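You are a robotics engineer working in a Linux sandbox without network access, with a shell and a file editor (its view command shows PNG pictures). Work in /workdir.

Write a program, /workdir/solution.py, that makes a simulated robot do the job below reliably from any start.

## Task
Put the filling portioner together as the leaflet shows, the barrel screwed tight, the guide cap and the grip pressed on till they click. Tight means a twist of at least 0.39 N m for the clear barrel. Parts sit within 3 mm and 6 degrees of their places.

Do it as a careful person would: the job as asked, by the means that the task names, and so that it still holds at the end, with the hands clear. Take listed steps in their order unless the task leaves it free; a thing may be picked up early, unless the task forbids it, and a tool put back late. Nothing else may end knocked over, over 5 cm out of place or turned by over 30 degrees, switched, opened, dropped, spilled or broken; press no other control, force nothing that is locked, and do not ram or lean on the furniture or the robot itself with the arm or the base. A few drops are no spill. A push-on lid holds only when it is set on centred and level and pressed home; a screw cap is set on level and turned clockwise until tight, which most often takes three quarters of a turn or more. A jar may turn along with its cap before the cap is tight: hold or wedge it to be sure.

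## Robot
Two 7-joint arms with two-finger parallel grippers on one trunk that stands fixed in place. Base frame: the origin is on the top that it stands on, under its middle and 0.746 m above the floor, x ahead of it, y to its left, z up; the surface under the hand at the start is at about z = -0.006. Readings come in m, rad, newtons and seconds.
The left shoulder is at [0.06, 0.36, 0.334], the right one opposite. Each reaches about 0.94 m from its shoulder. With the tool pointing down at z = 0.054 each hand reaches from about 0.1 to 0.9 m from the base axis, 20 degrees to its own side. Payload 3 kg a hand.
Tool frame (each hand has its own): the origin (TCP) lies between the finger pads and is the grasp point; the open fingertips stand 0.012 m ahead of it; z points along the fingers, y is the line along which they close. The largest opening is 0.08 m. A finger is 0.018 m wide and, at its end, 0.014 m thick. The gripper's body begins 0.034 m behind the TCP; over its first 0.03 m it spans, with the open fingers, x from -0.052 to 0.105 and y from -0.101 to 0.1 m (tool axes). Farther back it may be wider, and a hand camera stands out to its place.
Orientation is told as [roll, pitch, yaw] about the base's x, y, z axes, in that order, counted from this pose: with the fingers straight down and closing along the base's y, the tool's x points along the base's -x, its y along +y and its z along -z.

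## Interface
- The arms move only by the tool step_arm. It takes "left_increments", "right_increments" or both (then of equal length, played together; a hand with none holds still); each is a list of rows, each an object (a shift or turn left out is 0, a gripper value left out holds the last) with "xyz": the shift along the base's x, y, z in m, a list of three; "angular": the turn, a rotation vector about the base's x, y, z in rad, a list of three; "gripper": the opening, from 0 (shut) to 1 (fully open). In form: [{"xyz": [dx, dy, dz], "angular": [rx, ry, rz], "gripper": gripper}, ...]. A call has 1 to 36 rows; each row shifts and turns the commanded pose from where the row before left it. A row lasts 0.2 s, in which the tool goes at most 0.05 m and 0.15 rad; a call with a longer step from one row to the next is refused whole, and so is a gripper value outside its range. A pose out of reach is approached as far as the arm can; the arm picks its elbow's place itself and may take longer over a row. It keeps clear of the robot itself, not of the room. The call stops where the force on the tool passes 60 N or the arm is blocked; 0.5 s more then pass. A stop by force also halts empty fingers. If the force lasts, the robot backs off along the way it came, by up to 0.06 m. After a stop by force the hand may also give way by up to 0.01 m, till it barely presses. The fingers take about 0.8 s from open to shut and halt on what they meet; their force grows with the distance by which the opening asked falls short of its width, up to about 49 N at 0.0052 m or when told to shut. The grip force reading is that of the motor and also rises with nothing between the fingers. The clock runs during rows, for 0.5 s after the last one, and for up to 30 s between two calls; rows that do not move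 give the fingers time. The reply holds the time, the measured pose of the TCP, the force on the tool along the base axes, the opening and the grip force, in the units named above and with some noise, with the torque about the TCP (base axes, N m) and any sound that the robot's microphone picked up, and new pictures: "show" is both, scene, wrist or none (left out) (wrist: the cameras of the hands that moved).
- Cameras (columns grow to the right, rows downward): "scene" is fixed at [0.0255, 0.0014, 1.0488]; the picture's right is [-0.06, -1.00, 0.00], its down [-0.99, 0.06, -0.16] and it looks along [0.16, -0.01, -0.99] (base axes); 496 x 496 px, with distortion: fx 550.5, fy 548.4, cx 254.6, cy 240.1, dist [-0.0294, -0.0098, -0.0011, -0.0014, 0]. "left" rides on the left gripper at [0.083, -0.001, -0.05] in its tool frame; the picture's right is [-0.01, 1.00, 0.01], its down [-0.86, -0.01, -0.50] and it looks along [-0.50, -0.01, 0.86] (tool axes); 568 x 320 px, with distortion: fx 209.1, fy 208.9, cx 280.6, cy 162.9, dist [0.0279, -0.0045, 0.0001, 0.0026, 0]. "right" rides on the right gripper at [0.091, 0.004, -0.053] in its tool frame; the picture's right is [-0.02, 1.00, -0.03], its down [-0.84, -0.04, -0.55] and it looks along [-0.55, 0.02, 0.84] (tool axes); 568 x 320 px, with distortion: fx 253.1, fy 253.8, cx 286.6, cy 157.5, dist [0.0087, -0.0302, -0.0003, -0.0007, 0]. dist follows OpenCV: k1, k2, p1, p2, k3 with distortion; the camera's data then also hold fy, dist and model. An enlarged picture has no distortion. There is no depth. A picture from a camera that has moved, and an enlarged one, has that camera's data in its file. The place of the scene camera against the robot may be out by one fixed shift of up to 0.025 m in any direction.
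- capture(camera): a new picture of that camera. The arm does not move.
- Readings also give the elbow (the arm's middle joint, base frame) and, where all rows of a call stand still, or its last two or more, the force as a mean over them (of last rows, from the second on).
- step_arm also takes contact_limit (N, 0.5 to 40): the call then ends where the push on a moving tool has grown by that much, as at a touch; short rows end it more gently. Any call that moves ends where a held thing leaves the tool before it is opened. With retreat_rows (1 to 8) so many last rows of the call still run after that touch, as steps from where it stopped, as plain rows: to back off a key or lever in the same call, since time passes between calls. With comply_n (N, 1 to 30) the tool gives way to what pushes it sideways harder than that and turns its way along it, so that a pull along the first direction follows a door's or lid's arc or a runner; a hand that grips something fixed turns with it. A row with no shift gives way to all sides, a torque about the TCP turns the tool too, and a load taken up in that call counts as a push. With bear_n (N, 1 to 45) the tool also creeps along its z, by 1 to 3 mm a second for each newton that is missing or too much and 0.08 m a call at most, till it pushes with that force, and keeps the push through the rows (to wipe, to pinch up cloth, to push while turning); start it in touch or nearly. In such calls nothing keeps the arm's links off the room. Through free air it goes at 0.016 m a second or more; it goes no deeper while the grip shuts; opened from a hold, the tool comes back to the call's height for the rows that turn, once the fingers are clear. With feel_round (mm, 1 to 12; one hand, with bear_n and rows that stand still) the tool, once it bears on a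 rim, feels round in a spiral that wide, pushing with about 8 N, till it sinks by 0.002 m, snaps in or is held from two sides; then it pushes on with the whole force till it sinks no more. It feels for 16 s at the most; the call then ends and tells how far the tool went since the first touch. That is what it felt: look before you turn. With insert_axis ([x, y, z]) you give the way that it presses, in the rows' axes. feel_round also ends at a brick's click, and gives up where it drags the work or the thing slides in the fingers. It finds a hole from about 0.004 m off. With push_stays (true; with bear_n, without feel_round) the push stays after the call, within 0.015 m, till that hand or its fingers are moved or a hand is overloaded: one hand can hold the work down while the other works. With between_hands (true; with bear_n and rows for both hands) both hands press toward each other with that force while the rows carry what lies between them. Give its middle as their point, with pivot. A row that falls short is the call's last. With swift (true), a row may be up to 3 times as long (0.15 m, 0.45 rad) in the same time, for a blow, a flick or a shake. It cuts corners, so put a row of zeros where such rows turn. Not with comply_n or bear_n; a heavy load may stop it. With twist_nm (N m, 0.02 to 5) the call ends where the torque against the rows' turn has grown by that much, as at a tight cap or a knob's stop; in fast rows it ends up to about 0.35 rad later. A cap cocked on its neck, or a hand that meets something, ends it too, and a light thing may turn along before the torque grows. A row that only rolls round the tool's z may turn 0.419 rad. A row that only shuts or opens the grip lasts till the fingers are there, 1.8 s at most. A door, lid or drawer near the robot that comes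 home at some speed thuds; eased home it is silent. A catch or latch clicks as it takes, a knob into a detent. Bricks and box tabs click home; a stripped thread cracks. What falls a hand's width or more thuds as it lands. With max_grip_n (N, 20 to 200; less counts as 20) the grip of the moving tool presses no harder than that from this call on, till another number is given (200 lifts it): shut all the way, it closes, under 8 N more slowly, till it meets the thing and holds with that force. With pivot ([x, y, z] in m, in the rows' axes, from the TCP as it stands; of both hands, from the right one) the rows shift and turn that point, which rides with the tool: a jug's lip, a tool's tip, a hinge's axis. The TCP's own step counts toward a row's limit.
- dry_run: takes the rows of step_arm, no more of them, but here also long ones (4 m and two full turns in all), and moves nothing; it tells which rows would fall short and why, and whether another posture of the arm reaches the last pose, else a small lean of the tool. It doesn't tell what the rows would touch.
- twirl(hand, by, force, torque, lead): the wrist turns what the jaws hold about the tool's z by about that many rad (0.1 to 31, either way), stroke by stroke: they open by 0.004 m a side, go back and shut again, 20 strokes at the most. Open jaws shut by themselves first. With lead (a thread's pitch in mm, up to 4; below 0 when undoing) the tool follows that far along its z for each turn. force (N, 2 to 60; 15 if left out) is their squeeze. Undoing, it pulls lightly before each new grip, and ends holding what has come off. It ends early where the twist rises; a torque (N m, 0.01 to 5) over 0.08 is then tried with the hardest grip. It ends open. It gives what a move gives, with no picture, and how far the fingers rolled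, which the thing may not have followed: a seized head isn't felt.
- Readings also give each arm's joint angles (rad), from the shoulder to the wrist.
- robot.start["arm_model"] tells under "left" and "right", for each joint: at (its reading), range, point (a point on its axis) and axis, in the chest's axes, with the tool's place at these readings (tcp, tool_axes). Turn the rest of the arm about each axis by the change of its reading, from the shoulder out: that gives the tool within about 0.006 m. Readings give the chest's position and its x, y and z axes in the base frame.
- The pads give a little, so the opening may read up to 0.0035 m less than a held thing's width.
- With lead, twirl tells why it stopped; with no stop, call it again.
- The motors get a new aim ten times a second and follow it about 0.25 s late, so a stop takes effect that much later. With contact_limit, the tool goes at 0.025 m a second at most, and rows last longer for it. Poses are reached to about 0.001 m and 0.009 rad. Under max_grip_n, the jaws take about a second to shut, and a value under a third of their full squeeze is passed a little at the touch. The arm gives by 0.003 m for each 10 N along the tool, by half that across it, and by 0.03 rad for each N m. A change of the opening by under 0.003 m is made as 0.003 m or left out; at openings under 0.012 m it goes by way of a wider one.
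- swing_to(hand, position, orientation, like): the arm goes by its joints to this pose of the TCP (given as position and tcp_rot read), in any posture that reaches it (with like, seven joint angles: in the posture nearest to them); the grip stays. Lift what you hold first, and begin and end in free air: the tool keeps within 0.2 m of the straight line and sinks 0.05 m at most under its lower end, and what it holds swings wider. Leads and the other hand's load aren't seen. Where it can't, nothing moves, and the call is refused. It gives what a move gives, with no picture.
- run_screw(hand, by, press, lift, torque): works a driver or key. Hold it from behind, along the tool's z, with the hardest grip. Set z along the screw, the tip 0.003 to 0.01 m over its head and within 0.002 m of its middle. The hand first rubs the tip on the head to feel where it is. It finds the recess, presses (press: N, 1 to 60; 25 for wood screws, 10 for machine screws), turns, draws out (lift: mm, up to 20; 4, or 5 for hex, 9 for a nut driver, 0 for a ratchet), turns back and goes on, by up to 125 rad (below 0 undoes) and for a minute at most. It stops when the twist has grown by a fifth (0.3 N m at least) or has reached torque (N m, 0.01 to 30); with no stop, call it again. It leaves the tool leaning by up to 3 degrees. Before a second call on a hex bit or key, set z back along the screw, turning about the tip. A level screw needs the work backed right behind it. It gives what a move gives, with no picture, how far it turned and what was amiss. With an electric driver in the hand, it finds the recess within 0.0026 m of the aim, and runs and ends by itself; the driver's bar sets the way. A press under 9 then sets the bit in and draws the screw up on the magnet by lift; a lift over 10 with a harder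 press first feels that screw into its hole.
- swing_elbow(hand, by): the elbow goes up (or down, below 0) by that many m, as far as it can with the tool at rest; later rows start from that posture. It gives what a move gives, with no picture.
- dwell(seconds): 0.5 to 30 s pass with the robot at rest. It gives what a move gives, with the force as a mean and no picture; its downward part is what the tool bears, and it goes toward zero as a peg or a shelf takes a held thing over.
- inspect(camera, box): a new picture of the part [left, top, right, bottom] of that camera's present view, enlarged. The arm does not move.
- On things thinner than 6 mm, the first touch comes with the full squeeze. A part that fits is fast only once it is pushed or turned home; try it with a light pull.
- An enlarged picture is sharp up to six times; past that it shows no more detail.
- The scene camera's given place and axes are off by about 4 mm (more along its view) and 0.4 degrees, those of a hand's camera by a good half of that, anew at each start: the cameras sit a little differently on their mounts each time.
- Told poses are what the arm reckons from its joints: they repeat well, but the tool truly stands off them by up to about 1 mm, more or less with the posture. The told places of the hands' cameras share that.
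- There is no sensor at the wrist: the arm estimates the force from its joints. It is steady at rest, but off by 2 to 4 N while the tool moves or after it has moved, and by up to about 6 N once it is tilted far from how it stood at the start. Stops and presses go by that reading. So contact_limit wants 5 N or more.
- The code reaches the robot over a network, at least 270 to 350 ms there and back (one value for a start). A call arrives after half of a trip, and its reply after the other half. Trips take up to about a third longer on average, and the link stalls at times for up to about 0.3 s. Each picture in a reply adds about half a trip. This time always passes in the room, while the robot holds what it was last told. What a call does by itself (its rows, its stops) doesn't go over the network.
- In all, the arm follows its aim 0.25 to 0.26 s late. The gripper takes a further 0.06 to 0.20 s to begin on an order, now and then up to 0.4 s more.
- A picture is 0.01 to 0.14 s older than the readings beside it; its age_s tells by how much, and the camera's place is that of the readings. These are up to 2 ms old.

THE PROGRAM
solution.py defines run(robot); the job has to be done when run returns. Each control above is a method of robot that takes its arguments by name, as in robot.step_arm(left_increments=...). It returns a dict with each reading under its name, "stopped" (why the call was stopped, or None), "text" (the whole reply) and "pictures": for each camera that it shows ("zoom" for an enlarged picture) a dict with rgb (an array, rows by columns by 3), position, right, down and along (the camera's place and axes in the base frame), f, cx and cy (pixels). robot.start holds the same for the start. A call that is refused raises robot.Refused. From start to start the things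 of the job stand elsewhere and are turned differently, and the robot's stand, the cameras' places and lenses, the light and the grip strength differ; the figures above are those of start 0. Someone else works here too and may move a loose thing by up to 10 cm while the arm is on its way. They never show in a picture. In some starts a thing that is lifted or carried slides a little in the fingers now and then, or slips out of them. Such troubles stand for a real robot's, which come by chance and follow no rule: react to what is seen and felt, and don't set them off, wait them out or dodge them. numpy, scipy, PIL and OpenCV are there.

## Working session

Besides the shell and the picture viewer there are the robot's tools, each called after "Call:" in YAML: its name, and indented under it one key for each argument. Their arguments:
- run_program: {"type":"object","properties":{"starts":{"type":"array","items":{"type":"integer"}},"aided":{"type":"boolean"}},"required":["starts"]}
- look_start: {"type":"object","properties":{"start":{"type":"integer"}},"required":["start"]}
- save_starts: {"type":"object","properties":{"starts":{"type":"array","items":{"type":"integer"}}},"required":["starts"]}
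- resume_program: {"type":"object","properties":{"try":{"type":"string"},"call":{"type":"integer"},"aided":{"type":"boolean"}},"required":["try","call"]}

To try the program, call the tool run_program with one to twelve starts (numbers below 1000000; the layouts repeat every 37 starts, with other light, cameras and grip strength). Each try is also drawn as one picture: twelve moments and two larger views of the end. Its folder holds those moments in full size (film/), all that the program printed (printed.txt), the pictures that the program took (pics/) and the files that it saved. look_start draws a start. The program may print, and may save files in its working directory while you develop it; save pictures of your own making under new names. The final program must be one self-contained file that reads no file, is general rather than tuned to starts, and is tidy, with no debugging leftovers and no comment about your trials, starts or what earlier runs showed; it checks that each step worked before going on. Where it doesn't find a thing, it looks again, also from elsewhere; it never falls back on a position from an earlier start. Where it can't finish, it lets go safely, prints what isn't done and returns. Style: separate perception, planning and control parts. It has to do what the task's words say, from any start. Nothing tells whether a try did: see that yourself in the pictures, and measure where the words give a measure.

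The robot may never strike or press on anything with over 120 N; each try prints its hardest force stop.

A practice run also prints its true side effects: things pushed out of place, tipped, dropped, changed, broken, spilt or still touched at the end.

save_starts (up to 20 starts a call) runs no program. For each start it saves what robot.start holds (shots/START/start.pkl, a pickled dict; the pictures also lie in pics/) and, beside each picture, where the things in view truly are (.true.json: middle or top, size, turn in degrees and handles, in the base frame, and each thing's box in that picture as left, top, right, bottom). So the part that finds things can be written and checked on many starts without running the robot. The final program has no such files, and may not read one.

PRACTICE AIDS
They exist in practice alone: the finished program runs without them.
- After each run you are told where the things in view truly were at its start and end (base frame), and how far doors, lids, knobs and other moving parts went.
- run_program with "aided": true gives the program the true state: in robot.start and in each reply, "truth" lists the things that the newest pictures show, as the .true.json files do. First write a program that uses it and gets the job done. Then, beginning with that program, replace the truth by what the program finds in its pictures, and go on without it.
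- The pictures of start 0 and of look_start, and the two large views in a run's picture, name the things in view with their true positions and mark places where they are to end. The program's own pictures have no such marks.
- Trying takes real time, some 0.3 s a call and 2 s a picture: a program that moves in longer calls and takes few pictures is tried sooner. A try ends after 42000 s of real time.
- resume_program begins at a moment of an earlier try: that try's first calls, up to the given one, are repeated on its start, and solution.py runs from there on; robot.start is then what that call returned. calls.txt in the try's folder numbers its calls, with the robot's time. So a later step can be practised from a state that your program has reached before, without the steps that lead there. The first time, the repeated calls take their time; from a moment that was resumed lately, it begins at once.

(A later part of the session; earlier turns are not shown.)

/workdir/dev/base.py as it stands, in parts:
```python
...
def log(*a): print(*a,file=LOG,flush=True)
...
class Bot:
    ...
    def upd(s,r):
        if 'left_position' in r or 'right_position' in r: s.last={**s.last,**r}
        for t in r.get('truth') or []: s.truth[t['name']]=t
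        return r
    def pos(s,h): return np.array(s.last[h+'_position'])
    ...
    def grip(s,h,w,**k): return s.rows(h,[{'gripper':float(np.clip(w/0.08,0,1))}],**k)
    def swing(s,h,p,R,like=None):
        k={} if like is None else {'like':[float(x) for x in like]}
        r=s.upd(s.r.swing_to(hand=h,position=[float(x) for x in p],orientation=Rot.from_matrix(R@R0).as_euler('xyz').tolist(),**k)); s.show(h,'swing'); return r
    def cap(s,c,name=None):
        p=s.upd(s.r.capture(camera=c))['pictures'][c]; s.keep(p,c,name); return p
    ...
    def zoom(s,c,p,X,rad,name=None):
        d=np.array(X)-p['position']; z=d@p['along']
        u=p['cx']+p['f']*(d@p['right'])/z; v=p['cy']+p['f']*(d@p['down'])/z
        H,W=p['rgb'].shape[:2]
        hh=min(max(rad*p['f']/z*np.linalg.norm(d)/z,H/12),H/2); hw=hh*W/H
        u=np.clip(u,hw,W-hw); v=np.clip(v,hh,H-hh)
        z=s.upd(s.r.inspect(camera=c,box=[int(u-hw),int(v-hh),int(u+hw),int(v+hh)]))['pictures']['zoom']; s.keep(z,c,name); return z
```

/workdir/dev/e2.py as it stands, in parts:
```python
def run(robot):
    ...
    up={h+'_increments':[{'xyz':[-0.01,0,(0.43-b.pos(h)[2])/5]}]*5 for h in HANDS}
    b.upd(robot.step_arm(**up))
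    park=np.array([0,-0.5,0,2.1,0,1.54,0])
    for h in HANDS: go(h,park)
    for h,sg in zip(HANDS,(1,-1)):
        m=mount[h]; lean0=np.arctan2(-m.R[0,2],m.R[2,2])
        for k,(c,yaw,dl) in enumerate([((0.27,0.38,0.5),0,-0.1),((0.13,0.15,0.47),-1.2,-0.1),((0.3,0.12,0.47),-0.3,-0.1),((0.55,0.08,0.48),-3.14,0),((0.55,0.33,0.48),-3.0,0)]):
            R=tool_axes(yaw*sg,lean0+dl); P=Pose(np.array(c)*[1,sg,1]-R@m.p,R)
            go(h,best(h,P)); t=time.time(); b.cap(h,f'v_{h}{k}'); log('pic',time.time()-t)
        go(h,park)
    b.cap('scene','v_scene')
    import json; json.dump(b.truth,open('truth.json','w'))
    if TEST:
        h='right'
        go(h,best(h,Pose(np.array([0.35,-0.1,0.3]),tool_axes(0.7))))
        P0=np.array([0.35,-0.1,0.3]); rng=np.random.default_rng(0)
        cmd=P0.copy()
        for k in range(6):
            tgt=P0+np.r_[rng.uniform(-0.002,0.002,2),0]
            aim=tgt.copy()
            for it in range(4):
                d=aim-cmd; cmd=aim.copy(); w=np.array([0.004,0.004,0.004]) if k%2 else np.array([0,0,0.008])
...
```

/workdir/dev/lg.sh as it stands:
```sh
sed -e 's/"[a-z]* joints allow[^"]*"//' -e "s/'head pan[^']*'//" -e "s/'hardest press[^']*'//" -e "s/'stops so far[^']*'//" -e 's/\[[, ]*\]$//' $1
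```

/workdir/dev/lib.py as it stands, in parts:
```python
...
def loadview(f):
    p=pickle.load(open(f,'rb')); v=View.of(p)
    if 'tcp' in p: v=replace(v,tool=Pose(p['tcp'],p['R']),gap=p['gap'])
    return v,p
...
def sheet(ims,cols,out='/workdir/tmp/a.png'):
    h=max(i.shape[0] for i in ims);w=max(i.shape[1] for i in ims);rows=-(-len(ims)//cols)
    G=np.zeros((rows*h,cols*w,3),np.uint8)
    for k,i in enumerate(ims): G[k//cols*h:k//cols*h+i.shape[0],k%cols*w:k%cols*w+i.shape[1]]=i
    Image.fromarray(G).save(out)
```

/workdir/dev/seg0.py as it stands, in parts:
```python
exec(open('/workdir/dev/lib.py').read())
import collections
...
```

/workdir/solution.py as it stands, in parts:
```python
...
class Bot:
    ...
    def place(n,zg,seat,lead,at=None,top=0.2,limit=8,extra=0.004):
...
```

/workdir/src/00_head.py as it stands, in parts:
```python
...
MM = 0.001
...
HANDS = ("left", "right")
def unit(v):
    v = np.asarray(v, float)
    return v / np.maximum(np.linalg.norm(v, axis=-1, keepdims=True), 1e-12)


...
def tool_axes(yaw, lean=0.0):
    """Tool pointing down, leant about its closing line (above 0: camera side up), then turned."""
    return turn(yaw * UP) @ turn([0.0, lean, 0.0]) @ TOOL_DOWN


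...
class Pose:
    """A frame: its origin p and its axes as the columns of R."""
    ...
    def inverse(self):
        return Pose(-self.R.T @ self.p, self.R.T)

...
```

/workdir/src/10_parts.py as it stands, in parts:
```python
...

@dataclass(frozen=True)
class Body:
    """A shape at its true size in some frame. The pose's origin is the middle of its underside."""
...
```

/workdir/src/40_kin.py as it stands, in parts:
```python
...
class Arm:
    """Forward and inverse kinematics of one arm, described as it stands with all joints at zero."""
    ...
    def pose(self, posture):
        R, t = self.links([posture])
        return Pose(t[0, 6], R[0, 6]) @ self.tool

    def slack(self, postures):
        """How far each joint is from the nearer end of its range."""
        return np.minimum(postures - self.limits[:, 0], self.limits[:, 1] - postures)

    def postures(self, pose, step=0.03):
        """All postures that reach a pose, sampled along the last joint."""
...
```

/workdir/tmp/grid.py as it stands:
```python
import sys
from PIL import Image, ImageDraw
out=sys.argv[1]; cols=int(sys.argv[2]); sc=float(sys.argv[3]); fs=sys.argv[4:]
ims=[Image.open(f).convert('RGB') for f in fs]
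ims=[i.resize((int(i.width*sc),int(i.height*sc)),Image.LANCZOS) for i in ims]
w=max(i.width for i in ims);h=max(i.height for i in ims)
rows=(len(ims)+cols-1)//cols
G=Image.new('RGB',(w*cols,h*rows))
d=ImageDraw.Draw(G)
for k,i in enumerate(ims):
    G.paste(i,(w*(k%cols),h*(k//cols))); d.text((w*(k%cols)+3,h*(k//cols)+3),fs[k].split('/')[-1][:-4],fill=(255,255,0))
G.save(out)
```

Call:
resume_program:
  try: "013_start29"
  call: 39
  aided: true

```text
start 29: the program crashed; ended at 144 s after 46 calls; force stops 0; side effects: none; picture: runs/014_start29/film.png
truly, at the start (base frame, m): portioner stand middle [0.201, 0.093, 0.037], turned -84.0 degrees; steel nozzle middle [0.221, 0.321, 0.014], turned -179.0 degrees; red valve middle [0.242, -0.098, 0.002], turned -116.0 degrees; white seal ring middle [0.401, -0.098, -0.002], turned -123.0 degrees; piston middle [0.357, -0.174, 0.05], turned -40.0 degrees; blue piston ring middle [0.545, -0.247, -0.002], turned -147.0 degrees; brass portion sleeve middle [0.419, 0.011, 0.002], turned -161.0 degrees; clear barrel middle [0.325, 0.231, 0.023], turned 88.0 degrees; black guide cap middle [0.357, -0.276, 0.001], turned 152.0 degrees; red piston grip middle [0.54, -0.118, 0.01], turned 156.0 degrees; portioner leaflet middle [0.613, 0.177, 0.12], turned -92.0 degrees; drying block middle [0.385, 0.287, 0.011], turned -70.0 degrees; small bamboo basket middle [0.317, -0.494, 0.019], turned -65.0 degrees; small bamboo basket middle [0.567, -0.585, 0.019], turned -63.0 degrees
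truly, at the end (base frame, m): portioner stand middle [0.201, 0.093, 0.037], turned -84.0 degrees; steel nozzle middle [0.191, 0.092, 0.071], turned 78.0 degrees; red valve middle [0.191, 0.092, 0.091], turned -105.0 degrees; white seal ring middle [0.192, 0.092, 0.097], turned 87.0 degrees; piston middle [0.357, -0.174, 0.05], turned -40.0 degrees; blue piston ring middle [0.545, -0.247, -0.002], turned -147.0 degrees; brass portion sleeve middle [0.419, 0.011, 0.002], turned -161.0 degrees; clear barrel middle [0.393, 0.087, 0.023], turned -170.0 degrees; black guide cap middle [0.357, -0.276, 0.001], turned 152.0 degrees; red piston grip middle [0.54, -0.118, 0.01], turned 156.0 degrees; drying block middle [0.387, 0.287, 0.011], turned -70.0 degrees; portioner leaflet middle [0.613, 0.177, 0.12], turned -92.0 degrees
Traceback (most recent call last):
  File "solution.py", line 292, in run
    pick(n,1.2,0.095,force=200,top=0.25); place(n,0.095,0.0725,0.036,top=0.25)
                                          ~~~~~^^^^^^^^^^^^^^^^^^^^^^^^^^^^^^^
  File "solution.py", line 264, in place
    if np.abs(e).max()>0.0007: b.rows(h,[{'xyz':[*e,0.005]},{},{'xyz':[0,0,-0.005]}])
                               ~~~~~~^^^^^^^^^^^^^^^^^^^^^^^^^^^^^^^^^^^^^^^^^^^^^^^^
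  File "solution.py", line 208, in rows
    r=s.upd(s.r.step_arm(**{h+'_increments':rows},**k)); s.show(h,'rows%d'%len(rows)); return r
            ~~~~~~~~~~~~^^^^^^^^^^^^^^^^^^^^^^^^^^^^^^
Refused: row 1 steps farther than a row can; nothing moved
```

```bash
cd /workdir && sh dev/lg.sh runs/014*/log.txt | sed -n '/PICK white/,$p' | cut -c1-250
```

```text
== PICK white seal ring
swing t 69.9 [ 0.4007 -0.0978  0.2002] [0.0, 0.002, -2.484] F [-1.9, 0.4, -2.1] T [-0.18, -0.17, -0.04] gap 0.0322 0.1 q [0.628, -0.134, 0.028, 2.611, 0.007, 0.663, -3.15] None 
rows1 t 71.2 [ 0.4006 -0.0978  0.2   ] [0.0, 0.002, -2.484] F [-1.8, 0.3, -2.1] T [-0.16, -0.16, -0.03] gap 0.0622 0.1 q [0.628, -0.133, 0.028, 2.609, 0.007, 0.663, -3.149] None 
rows6 t 73.3 [ 0.4014 -0.0982  0.0462] [0.0, -0.003, -2.484] F [-0.6, -0.2, -1.5] T [0.0, -0.06, -0.04] gap 0.0622 0.0 q [0.614, 0.314, 0.031, 2.601, -0.04, 0.23, -3.115] None 
rows8 t 75.8 [ 0.4014 -0.0979  0.0066] [0.0, -0.002, -2.484] F [-0.8, -1.3, -1.4] T [0.07, -0.05, 0.02] gap 0.0622 0.1 q [0.62, 0.445, 0.021, 2.564, -0.066, 0.136, -3.096] None 
rows1 t 77.8 [ 0.4015 -0.0979  0.0063] [0.0, -0.002, -2.484] F [-0.5, -1.1, -1.7] T [0.09, -0.02, 0.03] gap 0.0454 21.5 q [0.62, 0.447, 0.021, 2.564, -0.066, 0.133, -3.096] None 
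rows7 t 80.0 [ 0.4004 -0.0983  0.2009] [0.0, 0.0, -2.482] F [0.0, 1.5, -2.8] T [-0.18, -0.01, -0.06] gap 0.0454 21.0 q [0.6, -0.136, 0.056, 2.611, 0.012, 0.667, -3.154] None 
== PLACE white seal ring
swing t 85.5 [0.1907 0.0923 0.2   ] [0.0, 0.0, 1.204] F [0.5, 1.7, -1.8] T [-0.25, 0.01, -0.04] gap 0.0452 21.1 q [1.065, -0.023, 0.225, 2.477, 0.009, 0.686, 0.08] None 
rows3 t 86.9 [0.1898 0.0921 0.1211] [0.002, -0.005, 1.194] F [-0.4, 0.8, -1.2] T [-0.03, -0.04, 0.1] gap 0.0452 21.0 q [1.059, 0.169, 0.22, 2.505, -0.079, 0.468, 0.152] None 
   TRUTH white seal ring [[0.19, 0.091, 0.114], 87.0, 0, [0.108, 0.121]]
rows3 t 88.9 [0.1912 0.0924 0.1216] [0.002, -0.003, 1.194] F [-1.9, 1.3, -2.5] T [-0.17, -0.2, -0.02] gap 0.0452 20.9 q [1.058, 0.169, 0.22, 2.501, -0.079, 0.471, 0.15] None 
rows6 t 91.2 [0.1908 0.0928 0.1044] [0.002, -0.003, 1.194] F [-1.8, 1.0, 0.0] T [-0.22, -0.18, 0.07] gap 0.0452 20.2 q [1.063, 0.218, 0.211, 2.498, -0.105, 0.429, 0.169] stopped in row 6 (right hand): the force on the tool changed by as much as was a
   TRUTH white seal ring [[0.192, 0.092, 0.098], 87.0, 0, [0.091, 0.104]]
rows1 t 93.0 [0.1908 0.0928 0.1044] [0.002, -0.003, 1.194] F [-1.6, 1.1, -0.7] T [-0.23, -0.17, 0.08] gap 0.0572 0.0 q [1.063, 0.218, 0.211, 2.498, -0.105, 0.429, 0.169] None 
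rows4 t 94.7 [0.1904 0.0921 0.1998] [0.0, 0.001, 1.194] F [-1.1, 0.3, -0.9] T [-0.14, -0.07, 0.03] gap 0.0572 0.0 q [1.035, -0.023, 0.255, 2.477, 0.01, 0.688, 0.089] None 
   TRUTH white seal ring [[0.192, 0.092, 0.097], 87.0, 0, [0.091, 0.102]]
   TRUTH portioner stand [[0.201, 0.093, 0.037], -84.0, 0, [-0.007, 0.082]]
swing t 101.4 [0.3269 0.2737 0.1816] [-0.002, -0.349, -1.608] F [-0.1, 1.2, -1.9] T [-0.29, -0.07, 0.05] gap 0.0572 0.1 q [1.107, 0.827, 0.15, 1.175, -0.213, 1.487, -3.393] None 
rows1 t 102.8 [0.3269 0.2737 0.1815] [-0.002, -0.349, -1.608] F [0.0, 1.1, -2.0] T [-0.3, -0.05, 0.04] gap 0.08 0.0 q [1.108, 0.827, 0.15, 1.175, -0.213, 1.485, -3.393] None 
rows3 t 104.2 [0.3266 0.2733 0.0818] [-0.002, -0.352, -1.601] F [0.1, 0.9, -1.8] T [-0.09, -0.17, 0.07] gap 0.08 0.1 q [1.126, 0.962, 0.117, 1.196, -0.213, 1.333, -3.386] None 
rows13 t 107.4 [0.3259 0.2592 0.0429] [0.007, -0.347, -1.604] F [-0.8, 2.8, -0.9] T [-0.43, -0.17, 0.05] gap 0.08 0.0 q [1.112, 0.972, 0.12, 1.286, -0.236, 1.225, -3.367] stopped in row 12 (right hand): the force on the tool changed by as much as was
rows1 t 109.9 [0.3254 0.2595 0.0431] [0.007, -0.347, -1.609] F [-1.0, 1.8, -0.9] T [-0.33, 0.01, 0.13] gap 0.0478 43.6 q [1.11, 0.972, 0.122, 1.285, -0.234, 1.227, -3.363] None 
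rows4 t 111.5 [0.3256 0.253  0.1748] [0.005, -0.347, -1.609] F [-0.9, 0.4, -3.4] T [-0.19, 0.01, -0.03] gap 0.0478 44.2 q [1.073, 0.75, 0.171, 1.328, -0.23, 1.408, -3.381] None 
   TRUTH clear barrel [[0.327, 0.224, 0.154], 66.0, 94, [0.118, 0.19]]
rows12 t 116.8 [0.3611 0.1498 0.2512] [-0.012, 1.291, -1.895] F [-1.5, -0.8, 1.3] T [-0.48, 0.21, -0.27] gap 0.0478 43.4 q [-0.56, 1.475, 1.445, 2.323, -2.861, 0.503, -1.752] None 
   TRUTH clear barrel [[0.369, 0.171, 0.223], -106.0, 2, [0.169, 0.278]]
rows4 t 118.5 [0.361  0.1501 0.2142] [0.007, 1.283, -1.867] F [-2.9, -2.2, 1.2] T [-0.34, 0.07, -0.3] gap 0.0478 44.2 q [-0.588, 1.724, 1.379, 2.318, -2.862, 0.538, -2.014] None ['right hand out of reach, approached as far as the arm can: row 2 (row 
rows36 t 120.2 [0.3623 0.1499 0.2033] [-0.012, 1.262, -1.887] F [-1.9, -1.4, 1.5] T [-0.41, 0.15, -0.13] gap 0.0478 43.7 q [-0.583, 1.717, 1.363, 2.306, -2.857, 0.532, -2.012] None ['right hand out of reach, approached as far as the arm can: row 4 (r
   TRUTH clear barrel [[0.37, 0.17, 0.175], -105.0, 3, [0.12, 0.23]]
rows1 t 122.2 [0.3622 0.1499 0.2034] [-0.014, 1.262, -1.887] F [-1.9, -1.4, 2.4] T [-0.37, 0.13, -0.13] gap 0.0798 0.1 q [-0.583, 1.717, 1.363, 2.306, -2.857, 0.532, -2.012] None [, 'heard: thud']
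rows2 t 123.5 [0.3378 0.0759 0.2252] [-0.014, 1.264, -1.89] F [-2.1, -1.9, 1.5] T [-0.24, 0.15, -0.25] gap 0.0798 0.0 q [-0.817, 1.595, 1.363, 2.538, -2.852, 0.499, -1.944] None 
rows4 t 125.1 [0.3384 0.076  0.376 ] [-0.014, 1.258, -1.887] F [-2.0, -1.0, 2.3] T [-0.35, 0.04, -0.25] gap 0.0798 0.1 q [-0.857, 1.358, 1.74, 2.548, -2.351, 0.478, -2.014] None 
   TRUTH clear barrel [[0.393, 0.087, 0.023], -170.0, 94, [-0.024, 0.069]]
== PICK clear barrel
swing t 130.2 [0.3932 0.0867 0.2504] [0.0, 0.0, 1.202] F [-0.7, -0.3, -2.5] T [0.05, -0.27, -0.04] gap 0.0798 0.0 q [0.894, 0.12, 0.038, 2.138, -0.005, 0.881, -0.267] None 
rows1 t 131.3 [0.3934 0.0876 0.2504] [0.0, -0.002, 1.201] F [-0.4, 0.3, -1.2] T [0.01, -0.2, 0.02] gap 0.0798 0.1 q [0.892, 0.124, 0.038, 2.136, -0.005, 0.881, -0.265] None 
rows5 t 133.2 [0.3924 0.086  0.127 ] [0.0, 0.0, 1.201] F [-0.9, 1.9, -0.1] T [-0.29, -0.09, 0.03] gap 0.0798 0.1 q [0.881, 0.34, 0.047, 2.201, -0.028, 0.599, -0.251] None 
rows8 t 135.6 [0.393  0.0874 0.0884] [0.0, 0.0, 1.201] F [0.1, 0.8, -1.8] T [-0.14, 0.0, 0.12] gap 0.0798 0.0 q [0.881, 0.429, 0.047, 2.19, -0.038, 0.522, -0.243] None 
rows1 t 137.5 [0.393  0.0874 0.0886] [0.0, -0.002, 1.201] F [0.0, 0.9, -1.7] T [-0.15, 0.0, 0.11] gap 0.0 34.0 q [0.881, 0.429, 0.047, 2.19, -0.038, 0.522, -0.243] None 
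rows6 t 139.7 [0.393  0.0864 0.2499] [0.0, -0.002, 1.201] F [-0.5, -0.9, -2.2] T [0.12, -0.03, 0.01] gap 0.0 34.2 q [0.852, 0.12, 0.08, 2.142, -0.012, 0.878, -0.262] None 
== PLACE clear barrel
swing t 141.5 [0.1903 0.092  0.2503] [-0.001, -0.002, 1.201] F [-0.3, 1.1, -2.0] T [-0.07, -0.05, -0.07] gap 0.0 34.3 q [1.244, -0.119, 0.045, 2.436, 0.005, 0.822, 0.086] None 
rows2 t 142.7 [0.1904 0.0914 0.2027] [0.0, -0.002, 1.201] F [-1.2, 1.0, -1.8] T [-0.15, -0.13, -0.06] gap 0.0 33.5 q [1.234, -0.03, 0.054, 2.478, 0.002, 0.693, 0.087] None 
   TRUTH clear barrel [[0.393, 0.087, 0.023], -170.0, 94, [-0.024, 0.069]]
```

```bash
cd /workdir
python3 tmp/grid.py tmp/a.png 2 1.3 data/close14/{nozzles_side0,nozzles_side1,pistonp_side0,pistonp_side1}.png
```

```text
(no output)
```

View /workdir/tmp/a.png

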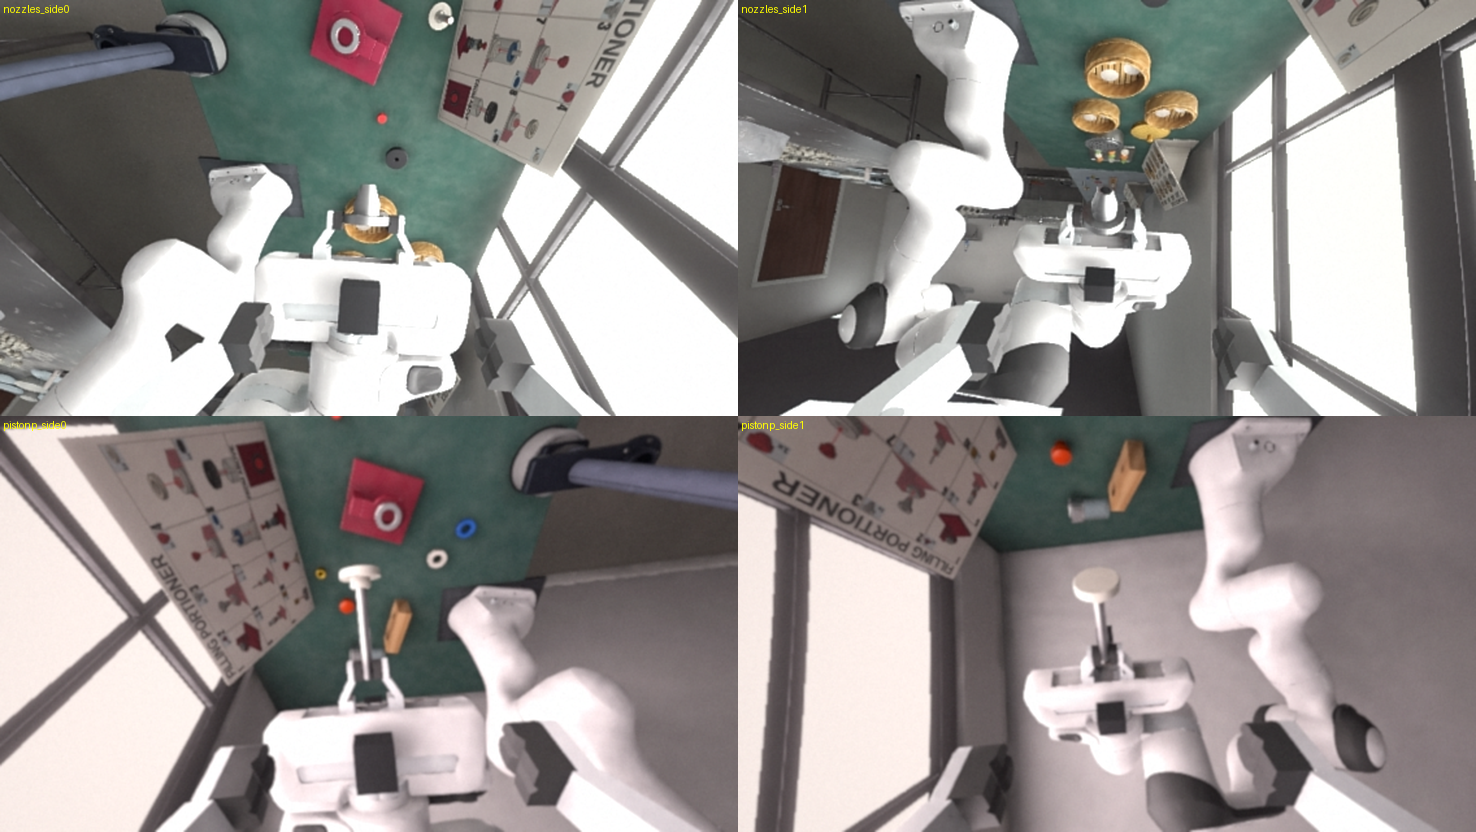

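```bash
cd /workdir && cat > dev/e6.py <<'E'
def run(robot):
    b=Bot(robot); d=robot.start
    chest=Pose(np.array(d['chest position']),np.array(d['chest axes']).T)
    A={h:Arm(d['arm_model'][h],chest) for h in HANDS}
    mount={}
    for h in HANDS:
        p=d['pictures'][h]
        mount[h]=A[h].pose(d['arm_model'][h]['at']).inverse()@Pose(p['position'],np.c_[p['right'],p['down'],p['along']])
    def best(h,P):
        Q=A[h].postures(P,0.01); c=10*np.sum(np.maximum(0,0.35-A[h].slack(Q))**2,1)+0.5*abs(Q[:,2])+0.3*abs(Q[:,4])+0.1*abs(Q[:,0])
        return Q[c.argmin()]
    def go(h,P):
        q=best(h,P) if isinstance(P,Pose) else P
        P=A[h].pose(q); b.swing(h,P.p,P.R,q)
    up={h+'_increments':[{'xyz':[-0.01,0,(0.43-b.pos(h)[2])/5]}]*5 for h in HANDS}
    b.upd(robot.step_arm(**up))
    park=np.array([0,-0.5,0,2.1,0,1.54,0])
    for h in HANDS: go(h,park)
    m=mount['left']; lean0=np.arctan2(-m.R[0,2],m.R[2,2])
    R=tool_axes(-1.57,lean0-1.45); X=np.array([0.33,-0.05,0.45])
    go('left',Pose(X-(R@m.R)[:,2]*0.27-R@m.p,R))
    for k,yaw in enumerate((0,-1.2,3.14)):
        go('right',Pose(np.array([0.33,-0.05,0.38]),tool_axes(yaw)))
        p=b.cap('left'); b.zoom('left',p,X,0.11,f'h{k}')
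        pickle.dump((b.q('right'),b.q('left'),d['arm_model']),open(f'q{k}.pkl','wb'))
        b.cap('scene',f's{k}')
    go('right',park)
    R=tool_axes(-1.2,lean0-0.9); go('left',Pose(np.array([0.12,0.16,0.35])-R@m.p,R)) if 0 else None
    R=tool_axes(-2.4,lean0-1.0); go('left',Pose(np.array([0.3,0.16,0.33])-R@m.p,R)); b.cap('left','pole')
E
cat src/00_head.py src/40_kin.py dev/base.py dev/e6.py > solution.py
```

```text
(no output)
```

Call:
run_program:
  starts: [14]
  aided: true

```text
start 14: the program ran to its end; ended at 32 s after 19 calls; force stops 0; side effects: none; picture: runs/015_start14/film.png
truly, at the start (base frame, m): portioner stand middle [0.311, 0.036, 0.041], turned -111.0 degrees; steel nozzle middle [0.296, -0.223, 0.018], turned 166.0 degrees; white seal ring middle [0.181, 0.171, 0.004], turned -129.0 degrees; piston middle [0.469, 0.071, 0.053], turned -23.0 degrees; blue piston ring middle [0.123, 0.107, 0.004], turned -54.0 degrees; brass portion sleeve middle [0.463, 0.173, 0.008], turned -50.0 degrees; clear barrel middle [0.376, 0.456, 0.027], turned 168.0 degrees; black guide cap middle [0.422, -0.219, 0.007], turned 34.0 degrees; red piston grip middle [0.413, 0.27, 0.015], turned 105.0 degrees; portioner leaflet middle [0.594, 0.082, 0.123], turned -90.0 degrees; small bamboo basket middle [0.365, -0.421, 0.024], turned -90.0 degrees
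truly, at the end (base frame, m): portioner stand middle [0.311, 0.036, 0.041], turned -111.0 degrees; steel nozzle middle [0.296, -0.223, 0.018], turned 166.0 degrees; red valve middle [0.377, -0.117, 0.008], turned -159.0 degrees; white seal ring middle [0.181, 0.171, 0.004], turned -129.0 degrees; piston middle [0.469, 0.071, 0.053], turned -23.0 degrees; blue piston ring middle [0.123, 0.107, 0.004], turned -54.0 degrees; brass portion sleeve middle [0.463, 0.173, 0.008], turned -50.0 degrees; clear barrel middle [0.376, 0.456, 0.027], turned 168.0 degrees; black guide cap middle [0.422, -0.219, 0.007], turned 34.0 degrees; red piston grip middle [0.413, 0.27, 0.015], turned 105.0 degrees; drying block middle [0.285, 0.349, 0.031], turned -106.0 degrees; portioner leaflet middle [0.594, 0.082, 0.123], turned -90.0 degrees
```

```bash
cd /workdir && python3 tmp/grid.py tmp/a.png 2 1.1 runs/015_start14/{h0,h1,h2,pole}.png
```

```text
(no output)
```

View /workdir/tmp/a.png

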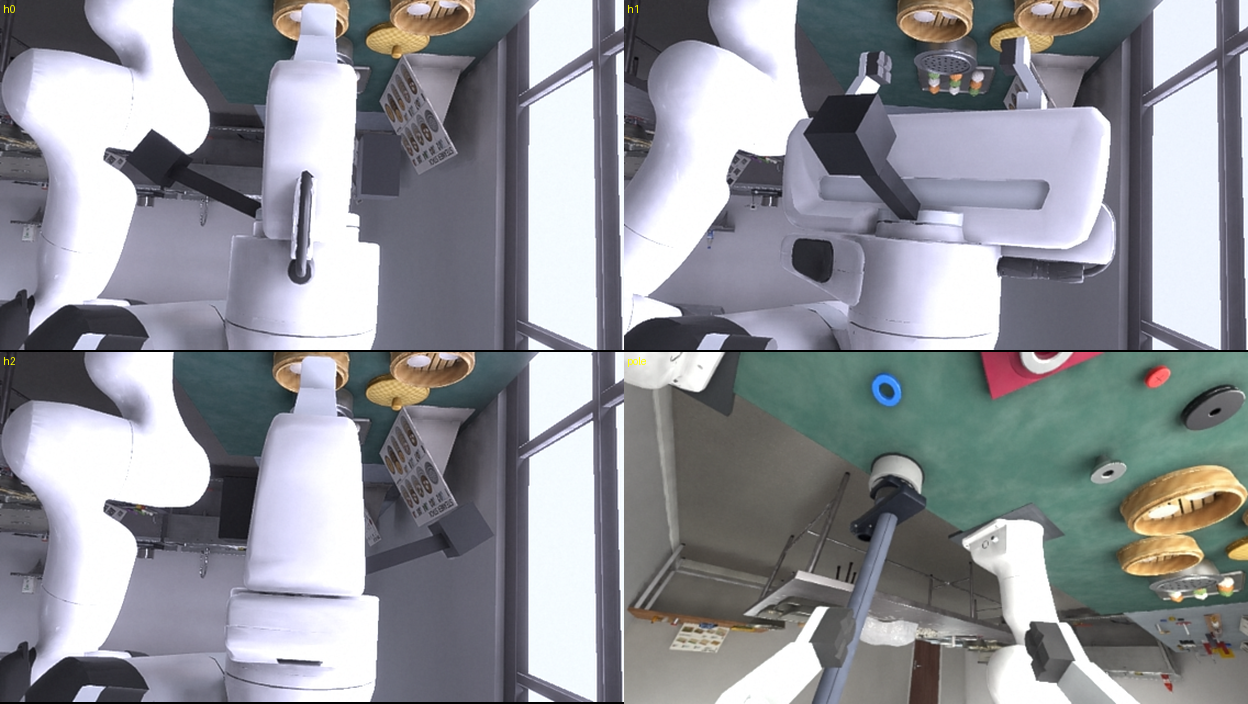

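```bash
cd /workdir
python3 - <<'E'
s=open('dev/e2.py').read()
s=s.replace("log('pic',time.time()-t)\n","""log('pic',time.time()-t)
            if k==0:
                p=pickle.load(open(f'v_{h}0.pkl','rb'))
                for j,y in enumerate((0.047,-0.047)): b.zoom(h,p,b.pos(h)+b.R(h)@[0,y,0],0.02,f'f_{h}{j}')
                b.grip(h,0.015); p=b.cap(h); b.zoom(h,p,b.pos(h),0.02,f'f_{h}2'); b.grip(h,0.08)
""")
s=s.replace("    b.cap('scene','v_scene')","    b.cap('scene','v_scene'); pickle.dump({k:v for k,v in d.items() if k!='pictures'}|{'mount':{h:(mount[h].p,mount[h].R) for h in HANDS}},open('start.pkl','wb'))")
open('dev/e2.py','w').write(s)
E
(cat src/00_head.py src/40_kin.py dev/base.py dev/e2.py; echo TEST=False) > solution.py
```

```text
(no output)
```

Call:
run_program:
  starts: [13,14,17,19,24,31,32,35]
  aided: true

```text
start 13: the program ran to its end; ended at 61 s after 38 calls; force stops 0; side effects: none; picture: runs/016_start13/film.png
truly, at the start (base frame, m): portioner stand middle [0.276, -0.185, 0.042], turned 3.0 degrees; steel nozzle middle [0.22, 0.269, 0.019], turned -5.0 degrees; red valve middle [0.45, 0.139, 0.008], turned -115.0 degrees; white seal ring middle [0.585, 0.319, 0.004], turned -12.0 degrees; piston middle [0.253, 0.056, 0.053], turned -169.0 degrees; blue piston ring middle [-0.046, -0.136, 0.004], turned -127.0 degrees; brass portion sleeve middle [0.253, -0.406, 0.008], turned 76.0 degrees; clear barrel middle [0.35, -0.026, 0.028], turned 131.0 degrees; black guide cap middle [0.078, -0.124, 0.007], turned -97.0 degrees; red piston grip middle [0.17, 0.022, 0.015], turned -94.0 degrees; portioner leaflet middle [0.61, -0.06, 0.127], turned -95.0 degrees; small bamboo basket middle [0.285,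 -0.536, 0.025], turned 11.0 degrees; small bamboo basket middle [0.435, -0.721, 0.025], turned -113.0 degrees
truly, at the end (base frame, m): portioner stand middle [0.276, -0.185, 0.042], turned 3.0 degrees; steel nozzle middle [0.22, 0.269, 0.019], turned -5.0 degrees; red valve middle [0.45, 0.139, 0.008], turned -115.0 degrees; white seal ring middle [0.585, 0.319, 0.004], turned -12.0 degrees; piston middle [0.253, 0.056, 0.053], turned -169.0 degrees; blue piston ring middle [-0.046, -0.136, 0.004], turned -127.0 degrees; brass portion sleeve middle [0.253, -0.406, 0.008], turned 76.0 degrees; clear barrel middle [0.35, -0.026, 0.028], turned 131.0 degrees; black guide cap middle [0.078, -0.124, 0.007], turned -97.0 degrees; red piston grip middle [0.17, 0.022, 0.015], turned -94.0 degrees

start 14: the program ran to its end; ended at 61 s after 38 calls; force stops 0; side effects: none; picture: runs/016_start14/film.png
truly, at the start (base frame, m): portioner stand middle [0.311, 0.036, 0.041], turned -111.0 degrees; steel nozzle middle [0.296, -0.223, 0.018], turned 166.0 degrees; white seal ring middle [0.181, 0.171, 0.004], turned -129.0 degrees; piston middle [0.469, 0.071, 0.053], turned -23.0 degrees; blue piston ring middle [0.123, 0.107, 0.004], turned -54.0 degrees; brass portion sleeve middle [0.463, 0.173, 0.008], turned -50.0 degrees; clear barrel middle [0.376, 0.456, 0.027], turned 168.0 degrees; black guide cap middle [0.422, -0.219, 0.007], turned 34.0 degrees; red piston grip middle [0.413, 0.27, 0.015], turned 105.0 degrees; portioner leaflet middle [0.594, 0.082, 0.123], turned -90.0 degrees; small bamboo basket middle [0.365, -0.421, 0.024], turned -90.0 degrees
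truly, at the end (base frame, m): portioner stand middle [0.311, 0.036, 0.041], turned -111.0 degrees; steel nozzle middle [0.296, -0.223, 0.018], turned 166.0 degrees; red valve middle [0.377, -0.117, 0.008], turned -159.0 degrees; white seal ring middle [0.181, 0.171, 0.004], turned -129.0 degrees; piston middle [0.469, 0.071, 0.053], turned -23.0 degrees; blue piston ring middle [0.123, 0.107, 0.004], turned -54.0 degrees; brass portion sleeve middle [0.463, 0.173, 0.008], turned -50.0 degrees; clear barrel middle [0.376, 0.456, 0.027], turned 168.0 degrees; black guide cap middle [0.422, -0.219, 0.007], turned 34.0 degrees; red piston grip middle [0.413, 0.27, 0.015], turned 105.0 degrees

start 17: the program ran to its end; ended at 58 s after 38 calls; force stops 0; side effects: none; picture: runs/016_start17/film.png
truly, at the start (base frame, m): portioner stand middle [0.282, -0.084, 0.041], turned 161.0 degrees; steel nozzle middle [0.308, 0.21, 0.018], turned 34.0 degrees; red valve middle [0.369, 0.143, 0.007], turned 101.0 degrees; white seal ring middle [0.403, 0.537, 0.003], turned -143.0 degrees; piston middle [0.393, -0.083, 0.053], turned -47.0 degrees; blue piston ring middle [0.055, -0.242, 0.003], turned -152.0 degrees; brass portion sleeve middle [0.352, 0.305, 0.007], turned 59.0 degrees; clear barrel middle [0.066, 0.163, 0.027], turned 164.0 degrees; black guide cap middle [0.192, 0.087, 0.006], turned -83.0 degrees; red piston grip middle [0.336, -0.313, 0.015], turned -141.0 degrees; portioner leaflet middle [0.577, 0.083, 0.135], turned -89.0 degrees
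truly, at the end (base frame, m): portioner stand middle [0.282, -0.084, 0.041], turned 161.0 degrees; steel nozzle middle [0.308, 0.21, 0.018], turned 34.0 degrees; red valve middle [0.369, 0.143, 0.007], turned 101.0 degrees; white seal ring middle [0.403, 0.537, 0.003], turned -143.0 degrees; piston middle [0.393, -0.083, 0.053], turned -47.0 degrees; blue piston ring middle [0.055, -0.242, 0.003], turned -152.0 degrees; brass portion sleeve middle [0.352, 0.305, 0.007], turned 59.0 degrees; clear barrel middle [0.066, 0.163, 0.027], turned 164.0 degrees; black guide cap middle [0.192, 0.087, 0.006], turned -83.0 degrees; red piston grip middle [0.336, -0.313, 0.015], turned -141.0 degrees

start 19: the program ran to its end; ended at 57 s after 38 calls; force stops 0; side effects: none; picture: runs/016_start19/film.png
truly, at the start (base frame, m): portioner stand middle [0.156, -0.022, 0.038], turned -69.0 degrees; steel nozzle middle [0.156, 0.223, 0.016], turned -160.0 degrees; red valve middle [0.475, 0.332, 0.006], turned -28.0 degrees; white seal ring middle [0.004, 0.145, 0.002], turned -11.0 degrees; piston middle [0.245, -0.218, 0.049], turned 54.0 degrees; blue piston ring middle [0.57, -0.321, 0.002], turned -155.0 degrees; brass portion sleeve middle [0.329, 0.025, 0.006], turned -53.0 degrees; clear barrel middle [0.355, 0.229, 0.024], turned -89.0 degrees; black guide cap middle [0.387, -0.06, 0.005], turned 144.0 degrees; red piston grip middle [0.327, -0.169, 0.013], turned -165.0 degrees; portioner leaflet middle [0.586, -0.036, 0.126], turned -89.0 degrees; small bamboo basket middle [0.37, -0.533, 0.021], turned 11.0 degrees
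truly, at the end (base frame, m): portioner stand middle [0.156, -0.022, 0.038], turned -69.0 degrees; steel nozzle middle [0.156, 0.223, 0.016], turned -160.0 degrees; red valve middle [0.475, 0.332, 0.006], turned -28.0 degrees; white seal ring middle [0.004, 0.145, 0.002], turned -11.0 degrees; piston middle [0.245, -0.218, 0.049], turned 54.0 degrees; blue piston ring middle [0.57, -0.321, 0.002], turned -155.0 degrees; brass portion sleeve middle [0.329, 0.025, 0.006], turned -53.0 degrees; clear barrel middle [0.355, 0.229, 0.024], turned -89.0 degrees; black guide cap middle [0.387, -0.06, 0.005], turned 144.0 degrees; red piston grip middle [0.327, -0.169, 0.013], turned -165.0 degrees

start 24: the program ran to its end; ended at 64 s after 38 calls; force stops 0; side effects: none; picture: runs/016_start24/film.png
truly, at the start (base frame, m): portioner stand middle [0.39, 0.216, 0.039], turned 119.0 degrees; steel nozzle middle [0.248, 0.352, 0.017], turned -129.0 degrees; red valve middle [0.348, 0.477, 0.007], turned 177.0 degrees; white seal ring middle [0.447, 0.603, 0.003], turned -180.0 degrees; piston middle [0.379, 0.364, 0.05], turned -58.0 degrees; blue piston ring middle [0.001, -0.082, 0.003], turned 144.0 degrees; brass portion sleeve middle [0.207, 0.232, 0.007], turned -106.0 degrees; clear barrel middle [0.284, 0.652, 0.026], turned -168.0 degrees; black guide cap middle [0.274, -0.019, 0.006], turned 90.0 degrees; red piston grip middle [0.33, 0.085, 0.014], turned 91.0 degrees; portioner leaflet middle [0.6, 0.251, 0.141], turned -92.0 degrees; drying block middle [0.27, 0.474, 0.015], turned -92.0 degrees
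truly, at the end (base frame, m): portioner stand middle [0.39, 0.216, 0.039], turned 119.0 degrees; steel nozzle middle [0.248, 0.352, 0.017], turned -129.0 degrees; red valve middle [0.348, 0.477, 0.007], turned 177.0 degrees; white seal ring middle [0.447, 0.603, 0.003], turned -180.0 degrees; piston middle [0.379, 0.364, 0.05], turned -58.0 degrees; blue piston ring middle [0.001, -0.082, 0.003], turned 144.0 degrees; brass portion sleeve middle [0.207, 0.232, 0.007], turned -106.0 degrees; clear barrel middle [0.284, 0.652, 0.026], turned -168.0 degrees; black guide cap middle [0.274, -0.019, 0.006], turned 90.0 degrees; red piston grip middle [0.33, 0.085, 0.014], turned 91.0 degrees

start 31: the program ran to its end; ended at 62 s after 38 calls; force stops 0; side effects: none; picture: runs/016_start31/film.png
truly, at the start (base frame, m): portioner stand middle [0.31, 0.113, 0.035], turned -3.0 degrees; red valve middle [0.355, 0.297, 0.003], turned 29.0 degrees; white seal ring middle [0.623, 0.543, -0.002], turned 148.0 degrees; piston middle [0.458, 0.127, 0.046], turned 179.0 degrees; blue piston ring middle [0.161, 0.131, -0.002], turned -118.0 degrees; brass portion sleeve middle [0.42, 0.288, 0.003], turned 176.0 degrees; clear barrel middle [0.408, 0.438, 0.021], turned 44.0 degrees; black guide cap middle [0.152, 0.005, 0.002], turned 30.0 degrees; red piston grip middle [0.249, 0.274, 0.009], turned 1.0 degrees; portioner leaflet middle [0.604, 0.185, 0.124], turned -91.0 degrees; drying block middle [0.277, 0.404, 0.01], turned -100.0 degrees
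truly, at the end (base frame, m): portioner stand middle [0.31, 0.113, 0.035], turned -3.0 degrees; red valve middle [0.355, 0.297, 0.003], turned 29.0 degrees; white seal ring middle [0.623, 0.543, -0.002], turned 148.0 degrees; piston middle [0.458, 0.127, 0.046], turned 179.0 degrees; brass portion sleeve middle [0.42, 0.288, 0.003], turned 176.0 degrees; clear barrel middle [0.408, 0.438, 0.021], turned 44.0 degrees; red piston grip middle [0.249, 0.274, 0.009], turned 1.0 degrees

start 32: the program ran to its end; ended at 58 s after 38 calls; force stops 0; side effects: none; picture: runs/016_start32/film.png
truly, at the start (base frame, m): portioner stand middle [0.183, 0.007, 0.034], turned -96.0 degrees; steel nozzle middle [0.317, 0.032, 0.011], turned 173.0 degrees; red valve middle [0.413, 0.137, 0.0], turned 121.0 degrees; white seal ring middle [0.174, 0.359, -0.004], turned -81.0 degrees; piston middle [0.156, -0.207, 0.045], turned 167.0 degrees; blue piston ring middle [0.072, -0.24, -0.005], turned -73.0 degrees; brass portion sleeve middle [0.367, 0.067, 0.0], turned -67.0 degrees; clear barrel middle [0.148, 0.195, 0.019], turned 125.0 degrees; black guide cap middle [0.309, -0.266, -0.001], turned -110.0 degrees; red piston grip middle [0.224, -0.267, 0.007], turned -159.0 degrees; portioner leaflet middle [0.59, 0.005, 0.119], turned -91.0 degrees; small bamboo basket middle [0.435, -0.618, 0.015], turned -94.0 degrees; drying block middle [0.29, 0.2, 0.008], turned -103.0 degrees
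truly, at the end (base frame, m): portioner stand middle [0.183, 0.007, 0.034], turned -96.0 degrees; steel nozzle middle [0.317, 0.032, 0.011], turned 173.0 degrees; red valve middle [0.413, 0.137, 0.0], turned 121.0 degrees; white seal ring middle [0.174, 0.359, -0.004], turned -81.0 degrees; piston middle [0.156, -0.207, 0.045], turned 167.0 degrees; blue piston ring middle [0.072, -0.24, -0.005], turned -73.0 degrees; brass portion sleeve middle [0.367, 0.067, 0.0], turned -67.0 degrees; clear barrel middle [0.148, 0.195, 0.019], turned 125.0 degrees; black guide cap middle [0.309, -0.266, -0.001], turned -110.0 degrees; red piston grip middle [0.224, -0.267, 0.007], turned -159.0 degrees

start 35: the program ran to its end; ended at 59 s after 38 calls; force stops 0; side effects: none; picture: runs/016_start35/film.png
truly, at the start (base frame, m): portioner stand middle [0.266, 0.069, 0.035], turned -137.0 degrees; steel nozzle middle [0.405, 0.275, 0.012], turned 63.0 degrees; red valve middle [0.238, -0.06, 0.001], turned 31.0 degrees; white seal ring middle [0.674, 0.365, -0.003], turned 102.0 degrees; piston middle [0.401, -0.071, 0.047], turned 169.0 degrees; blue piston ring middle [0.308, -0.122, -0.003], turned -100.0 degrees; brass portion sleeve middle [0.211, -0.258, 0.001], turned 4.0 degrees; clear barrel middle [0.531, 0.354, 0.021], turned -9.0 degrees; black guide cap middle [0.125, -0.119, 0.0], turned 85.0 degrees; red piston grip middle [0.111, -0.213, 0.009], turned -27.0 degrees; portioner leaflet middle [0.601, 0.061, 0.125], turned -97.0 degrees; small bamboo basket middle [0.406, -0.608, 0.016], turned -31.0 degrees; drying block middle [0.287, 0.296, 0.01], turned -100.0 degrees
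truly, at the end (base frame, m): portioner stand middle [0.266, 0.069, 0.035], turned -137.0 degrees; steel nozzle middle [0.405, 0.275, 0.012], turned 63.0 degrees; red valve middle [0.238, -0.06, 0.001], turned 31.0 degrees; white seal ring middle [0.674, 0.365, -0.003], turned 102.0 degrees; piston middle [0.401, -0.071, 0.047], turned 169.0 degrees; blue piston ring middle [0.308, -0.122, -0.003], turned -100.0 degrees; brass portion sleeve middle [0.211, -0.258, 0.001], turned 4.0 degrees; clear barrel middle [0.531, 0.354, 0.021], turned -9.0 degrees; black guide cap middle [0.125, -0.119, 0.0], turned 85.0 degrees; red piston grip middle [0.111, -0.213, 0.009], turned -27.0 degrees
```

```bash
cd /workdir && python3 tmp/grid.py tmp/a.png 3 0.95 runs/016_start13/f_{left,right}[012].png runs/016_start35/f_left[012].png
```

```text
(no output)
```

View /workdir/tmp/a.png

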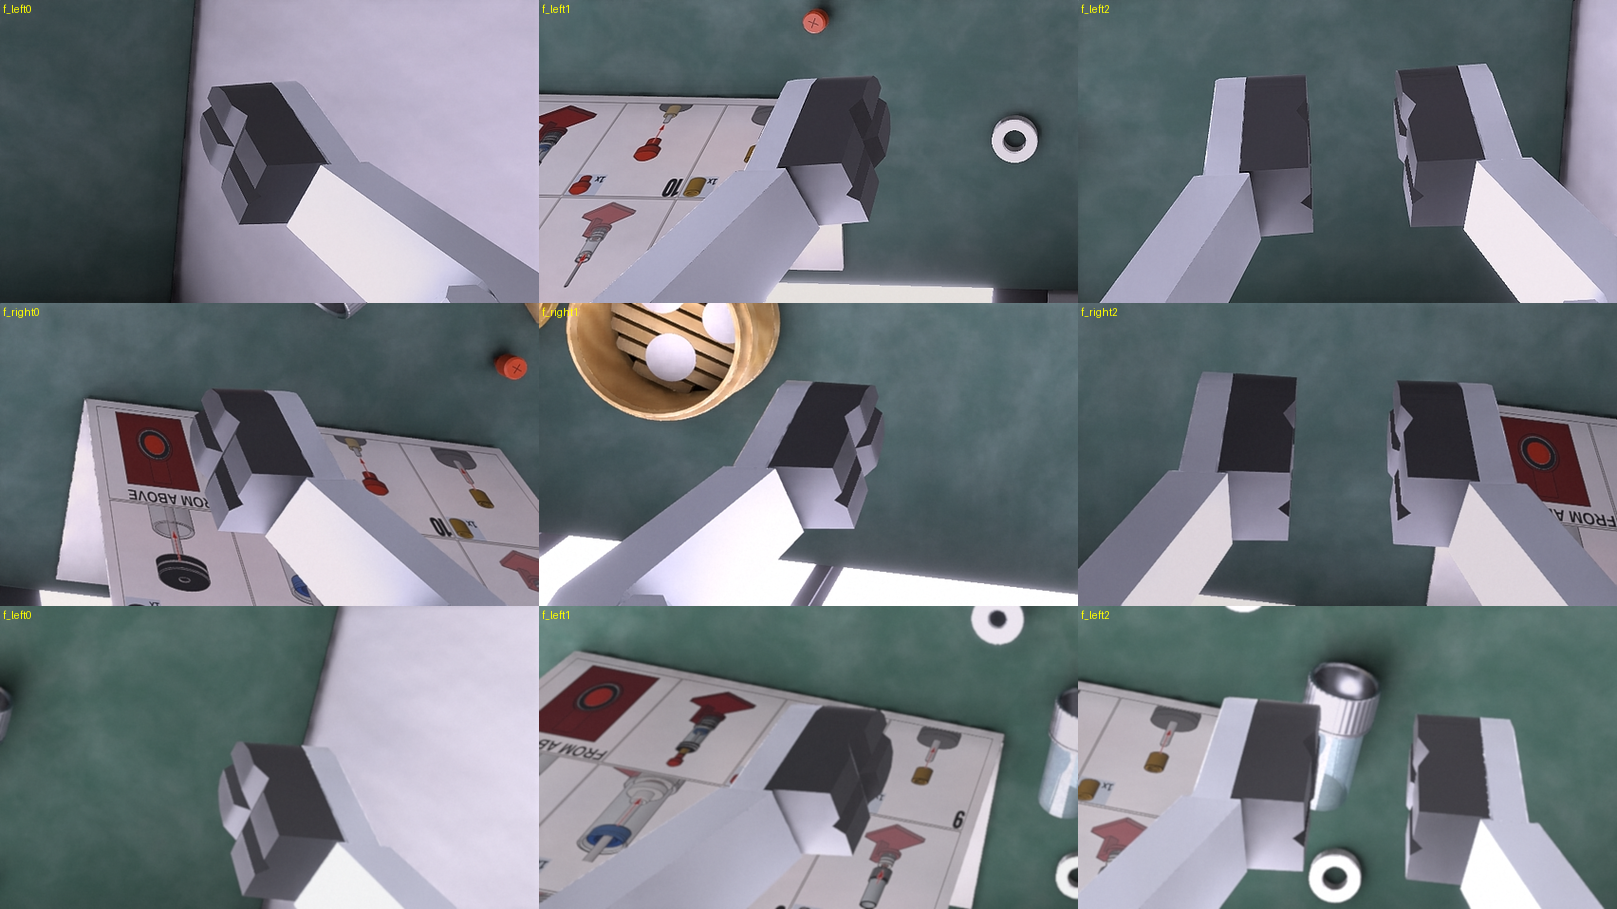

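```bash
cd /workdir && python3 - <<'E'
s=open('src/10_parts.py').read()
s=s.replace('''@dataclass(frozen=True)
class Body:''','''class Wire:
    """Straight edges, each given by its two ends in mm, that hide nothing."""

    height = 0.0

    def __init__(self, lines):
        share = np.linspace(0.1, 0.9, 12)[:, None]
        lines = np.array(lines) * MM
        self.points = np.concatenate([a + share * (b - a) for a, b in lines])
        self.tangents = np.repeat(unit(lines[:, 1] - lines[:, 0]), len(share), 0)

    def edges(self, eye):
        return self.points, self.tangents, np.ones(len(self.points))

    def hides(self, points, eye):
        return np.zeros(len(points), bool)


@dataclass(frozen=True)
class Body:''')
open('src/10_parts.py','w').write(s)
E
cat > dev/fing.py <<'E'
exec(open('/workdir/dev/lib.py').read())
def fingers(view,W): return [Body(W,view.tool@Pose(np.array([0,s*view.gap/2,0]),np.diag([1.,s,1])),1.0) for s in (1,-1)]
def load(s,h):
    st=pickle.load(open(f'runs/016_start{s}/start.pkl','rb')); p,R=st['mount'][h]; m=Pose(p,Rotation.from_matrix(R).as_matrix())
    vs=[loadview(f'runs/016_start{s}/f_{h}{j}.pkl')[0] for j in range(3)]
    return [replace(v,tool=Pose(np.zeros(3),np.eye(3)),camera=m) for v in vs]
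if __name__=='__main__':
    vs=load(13,'left')
    ims=[cv2.resize(v.rgb,None,fx=2.5,fy=2.5,interpolation=cv2.INTER_CUBIC) for v in vs]
    sheet([ims[0][150:750,450:1250],ims[1][150:750,200:1000],ims[2][150:750,0:800],ims[2][150:750,620:1420]],2)
E
python3 dev/fing.py
```

```text
(no output)
```

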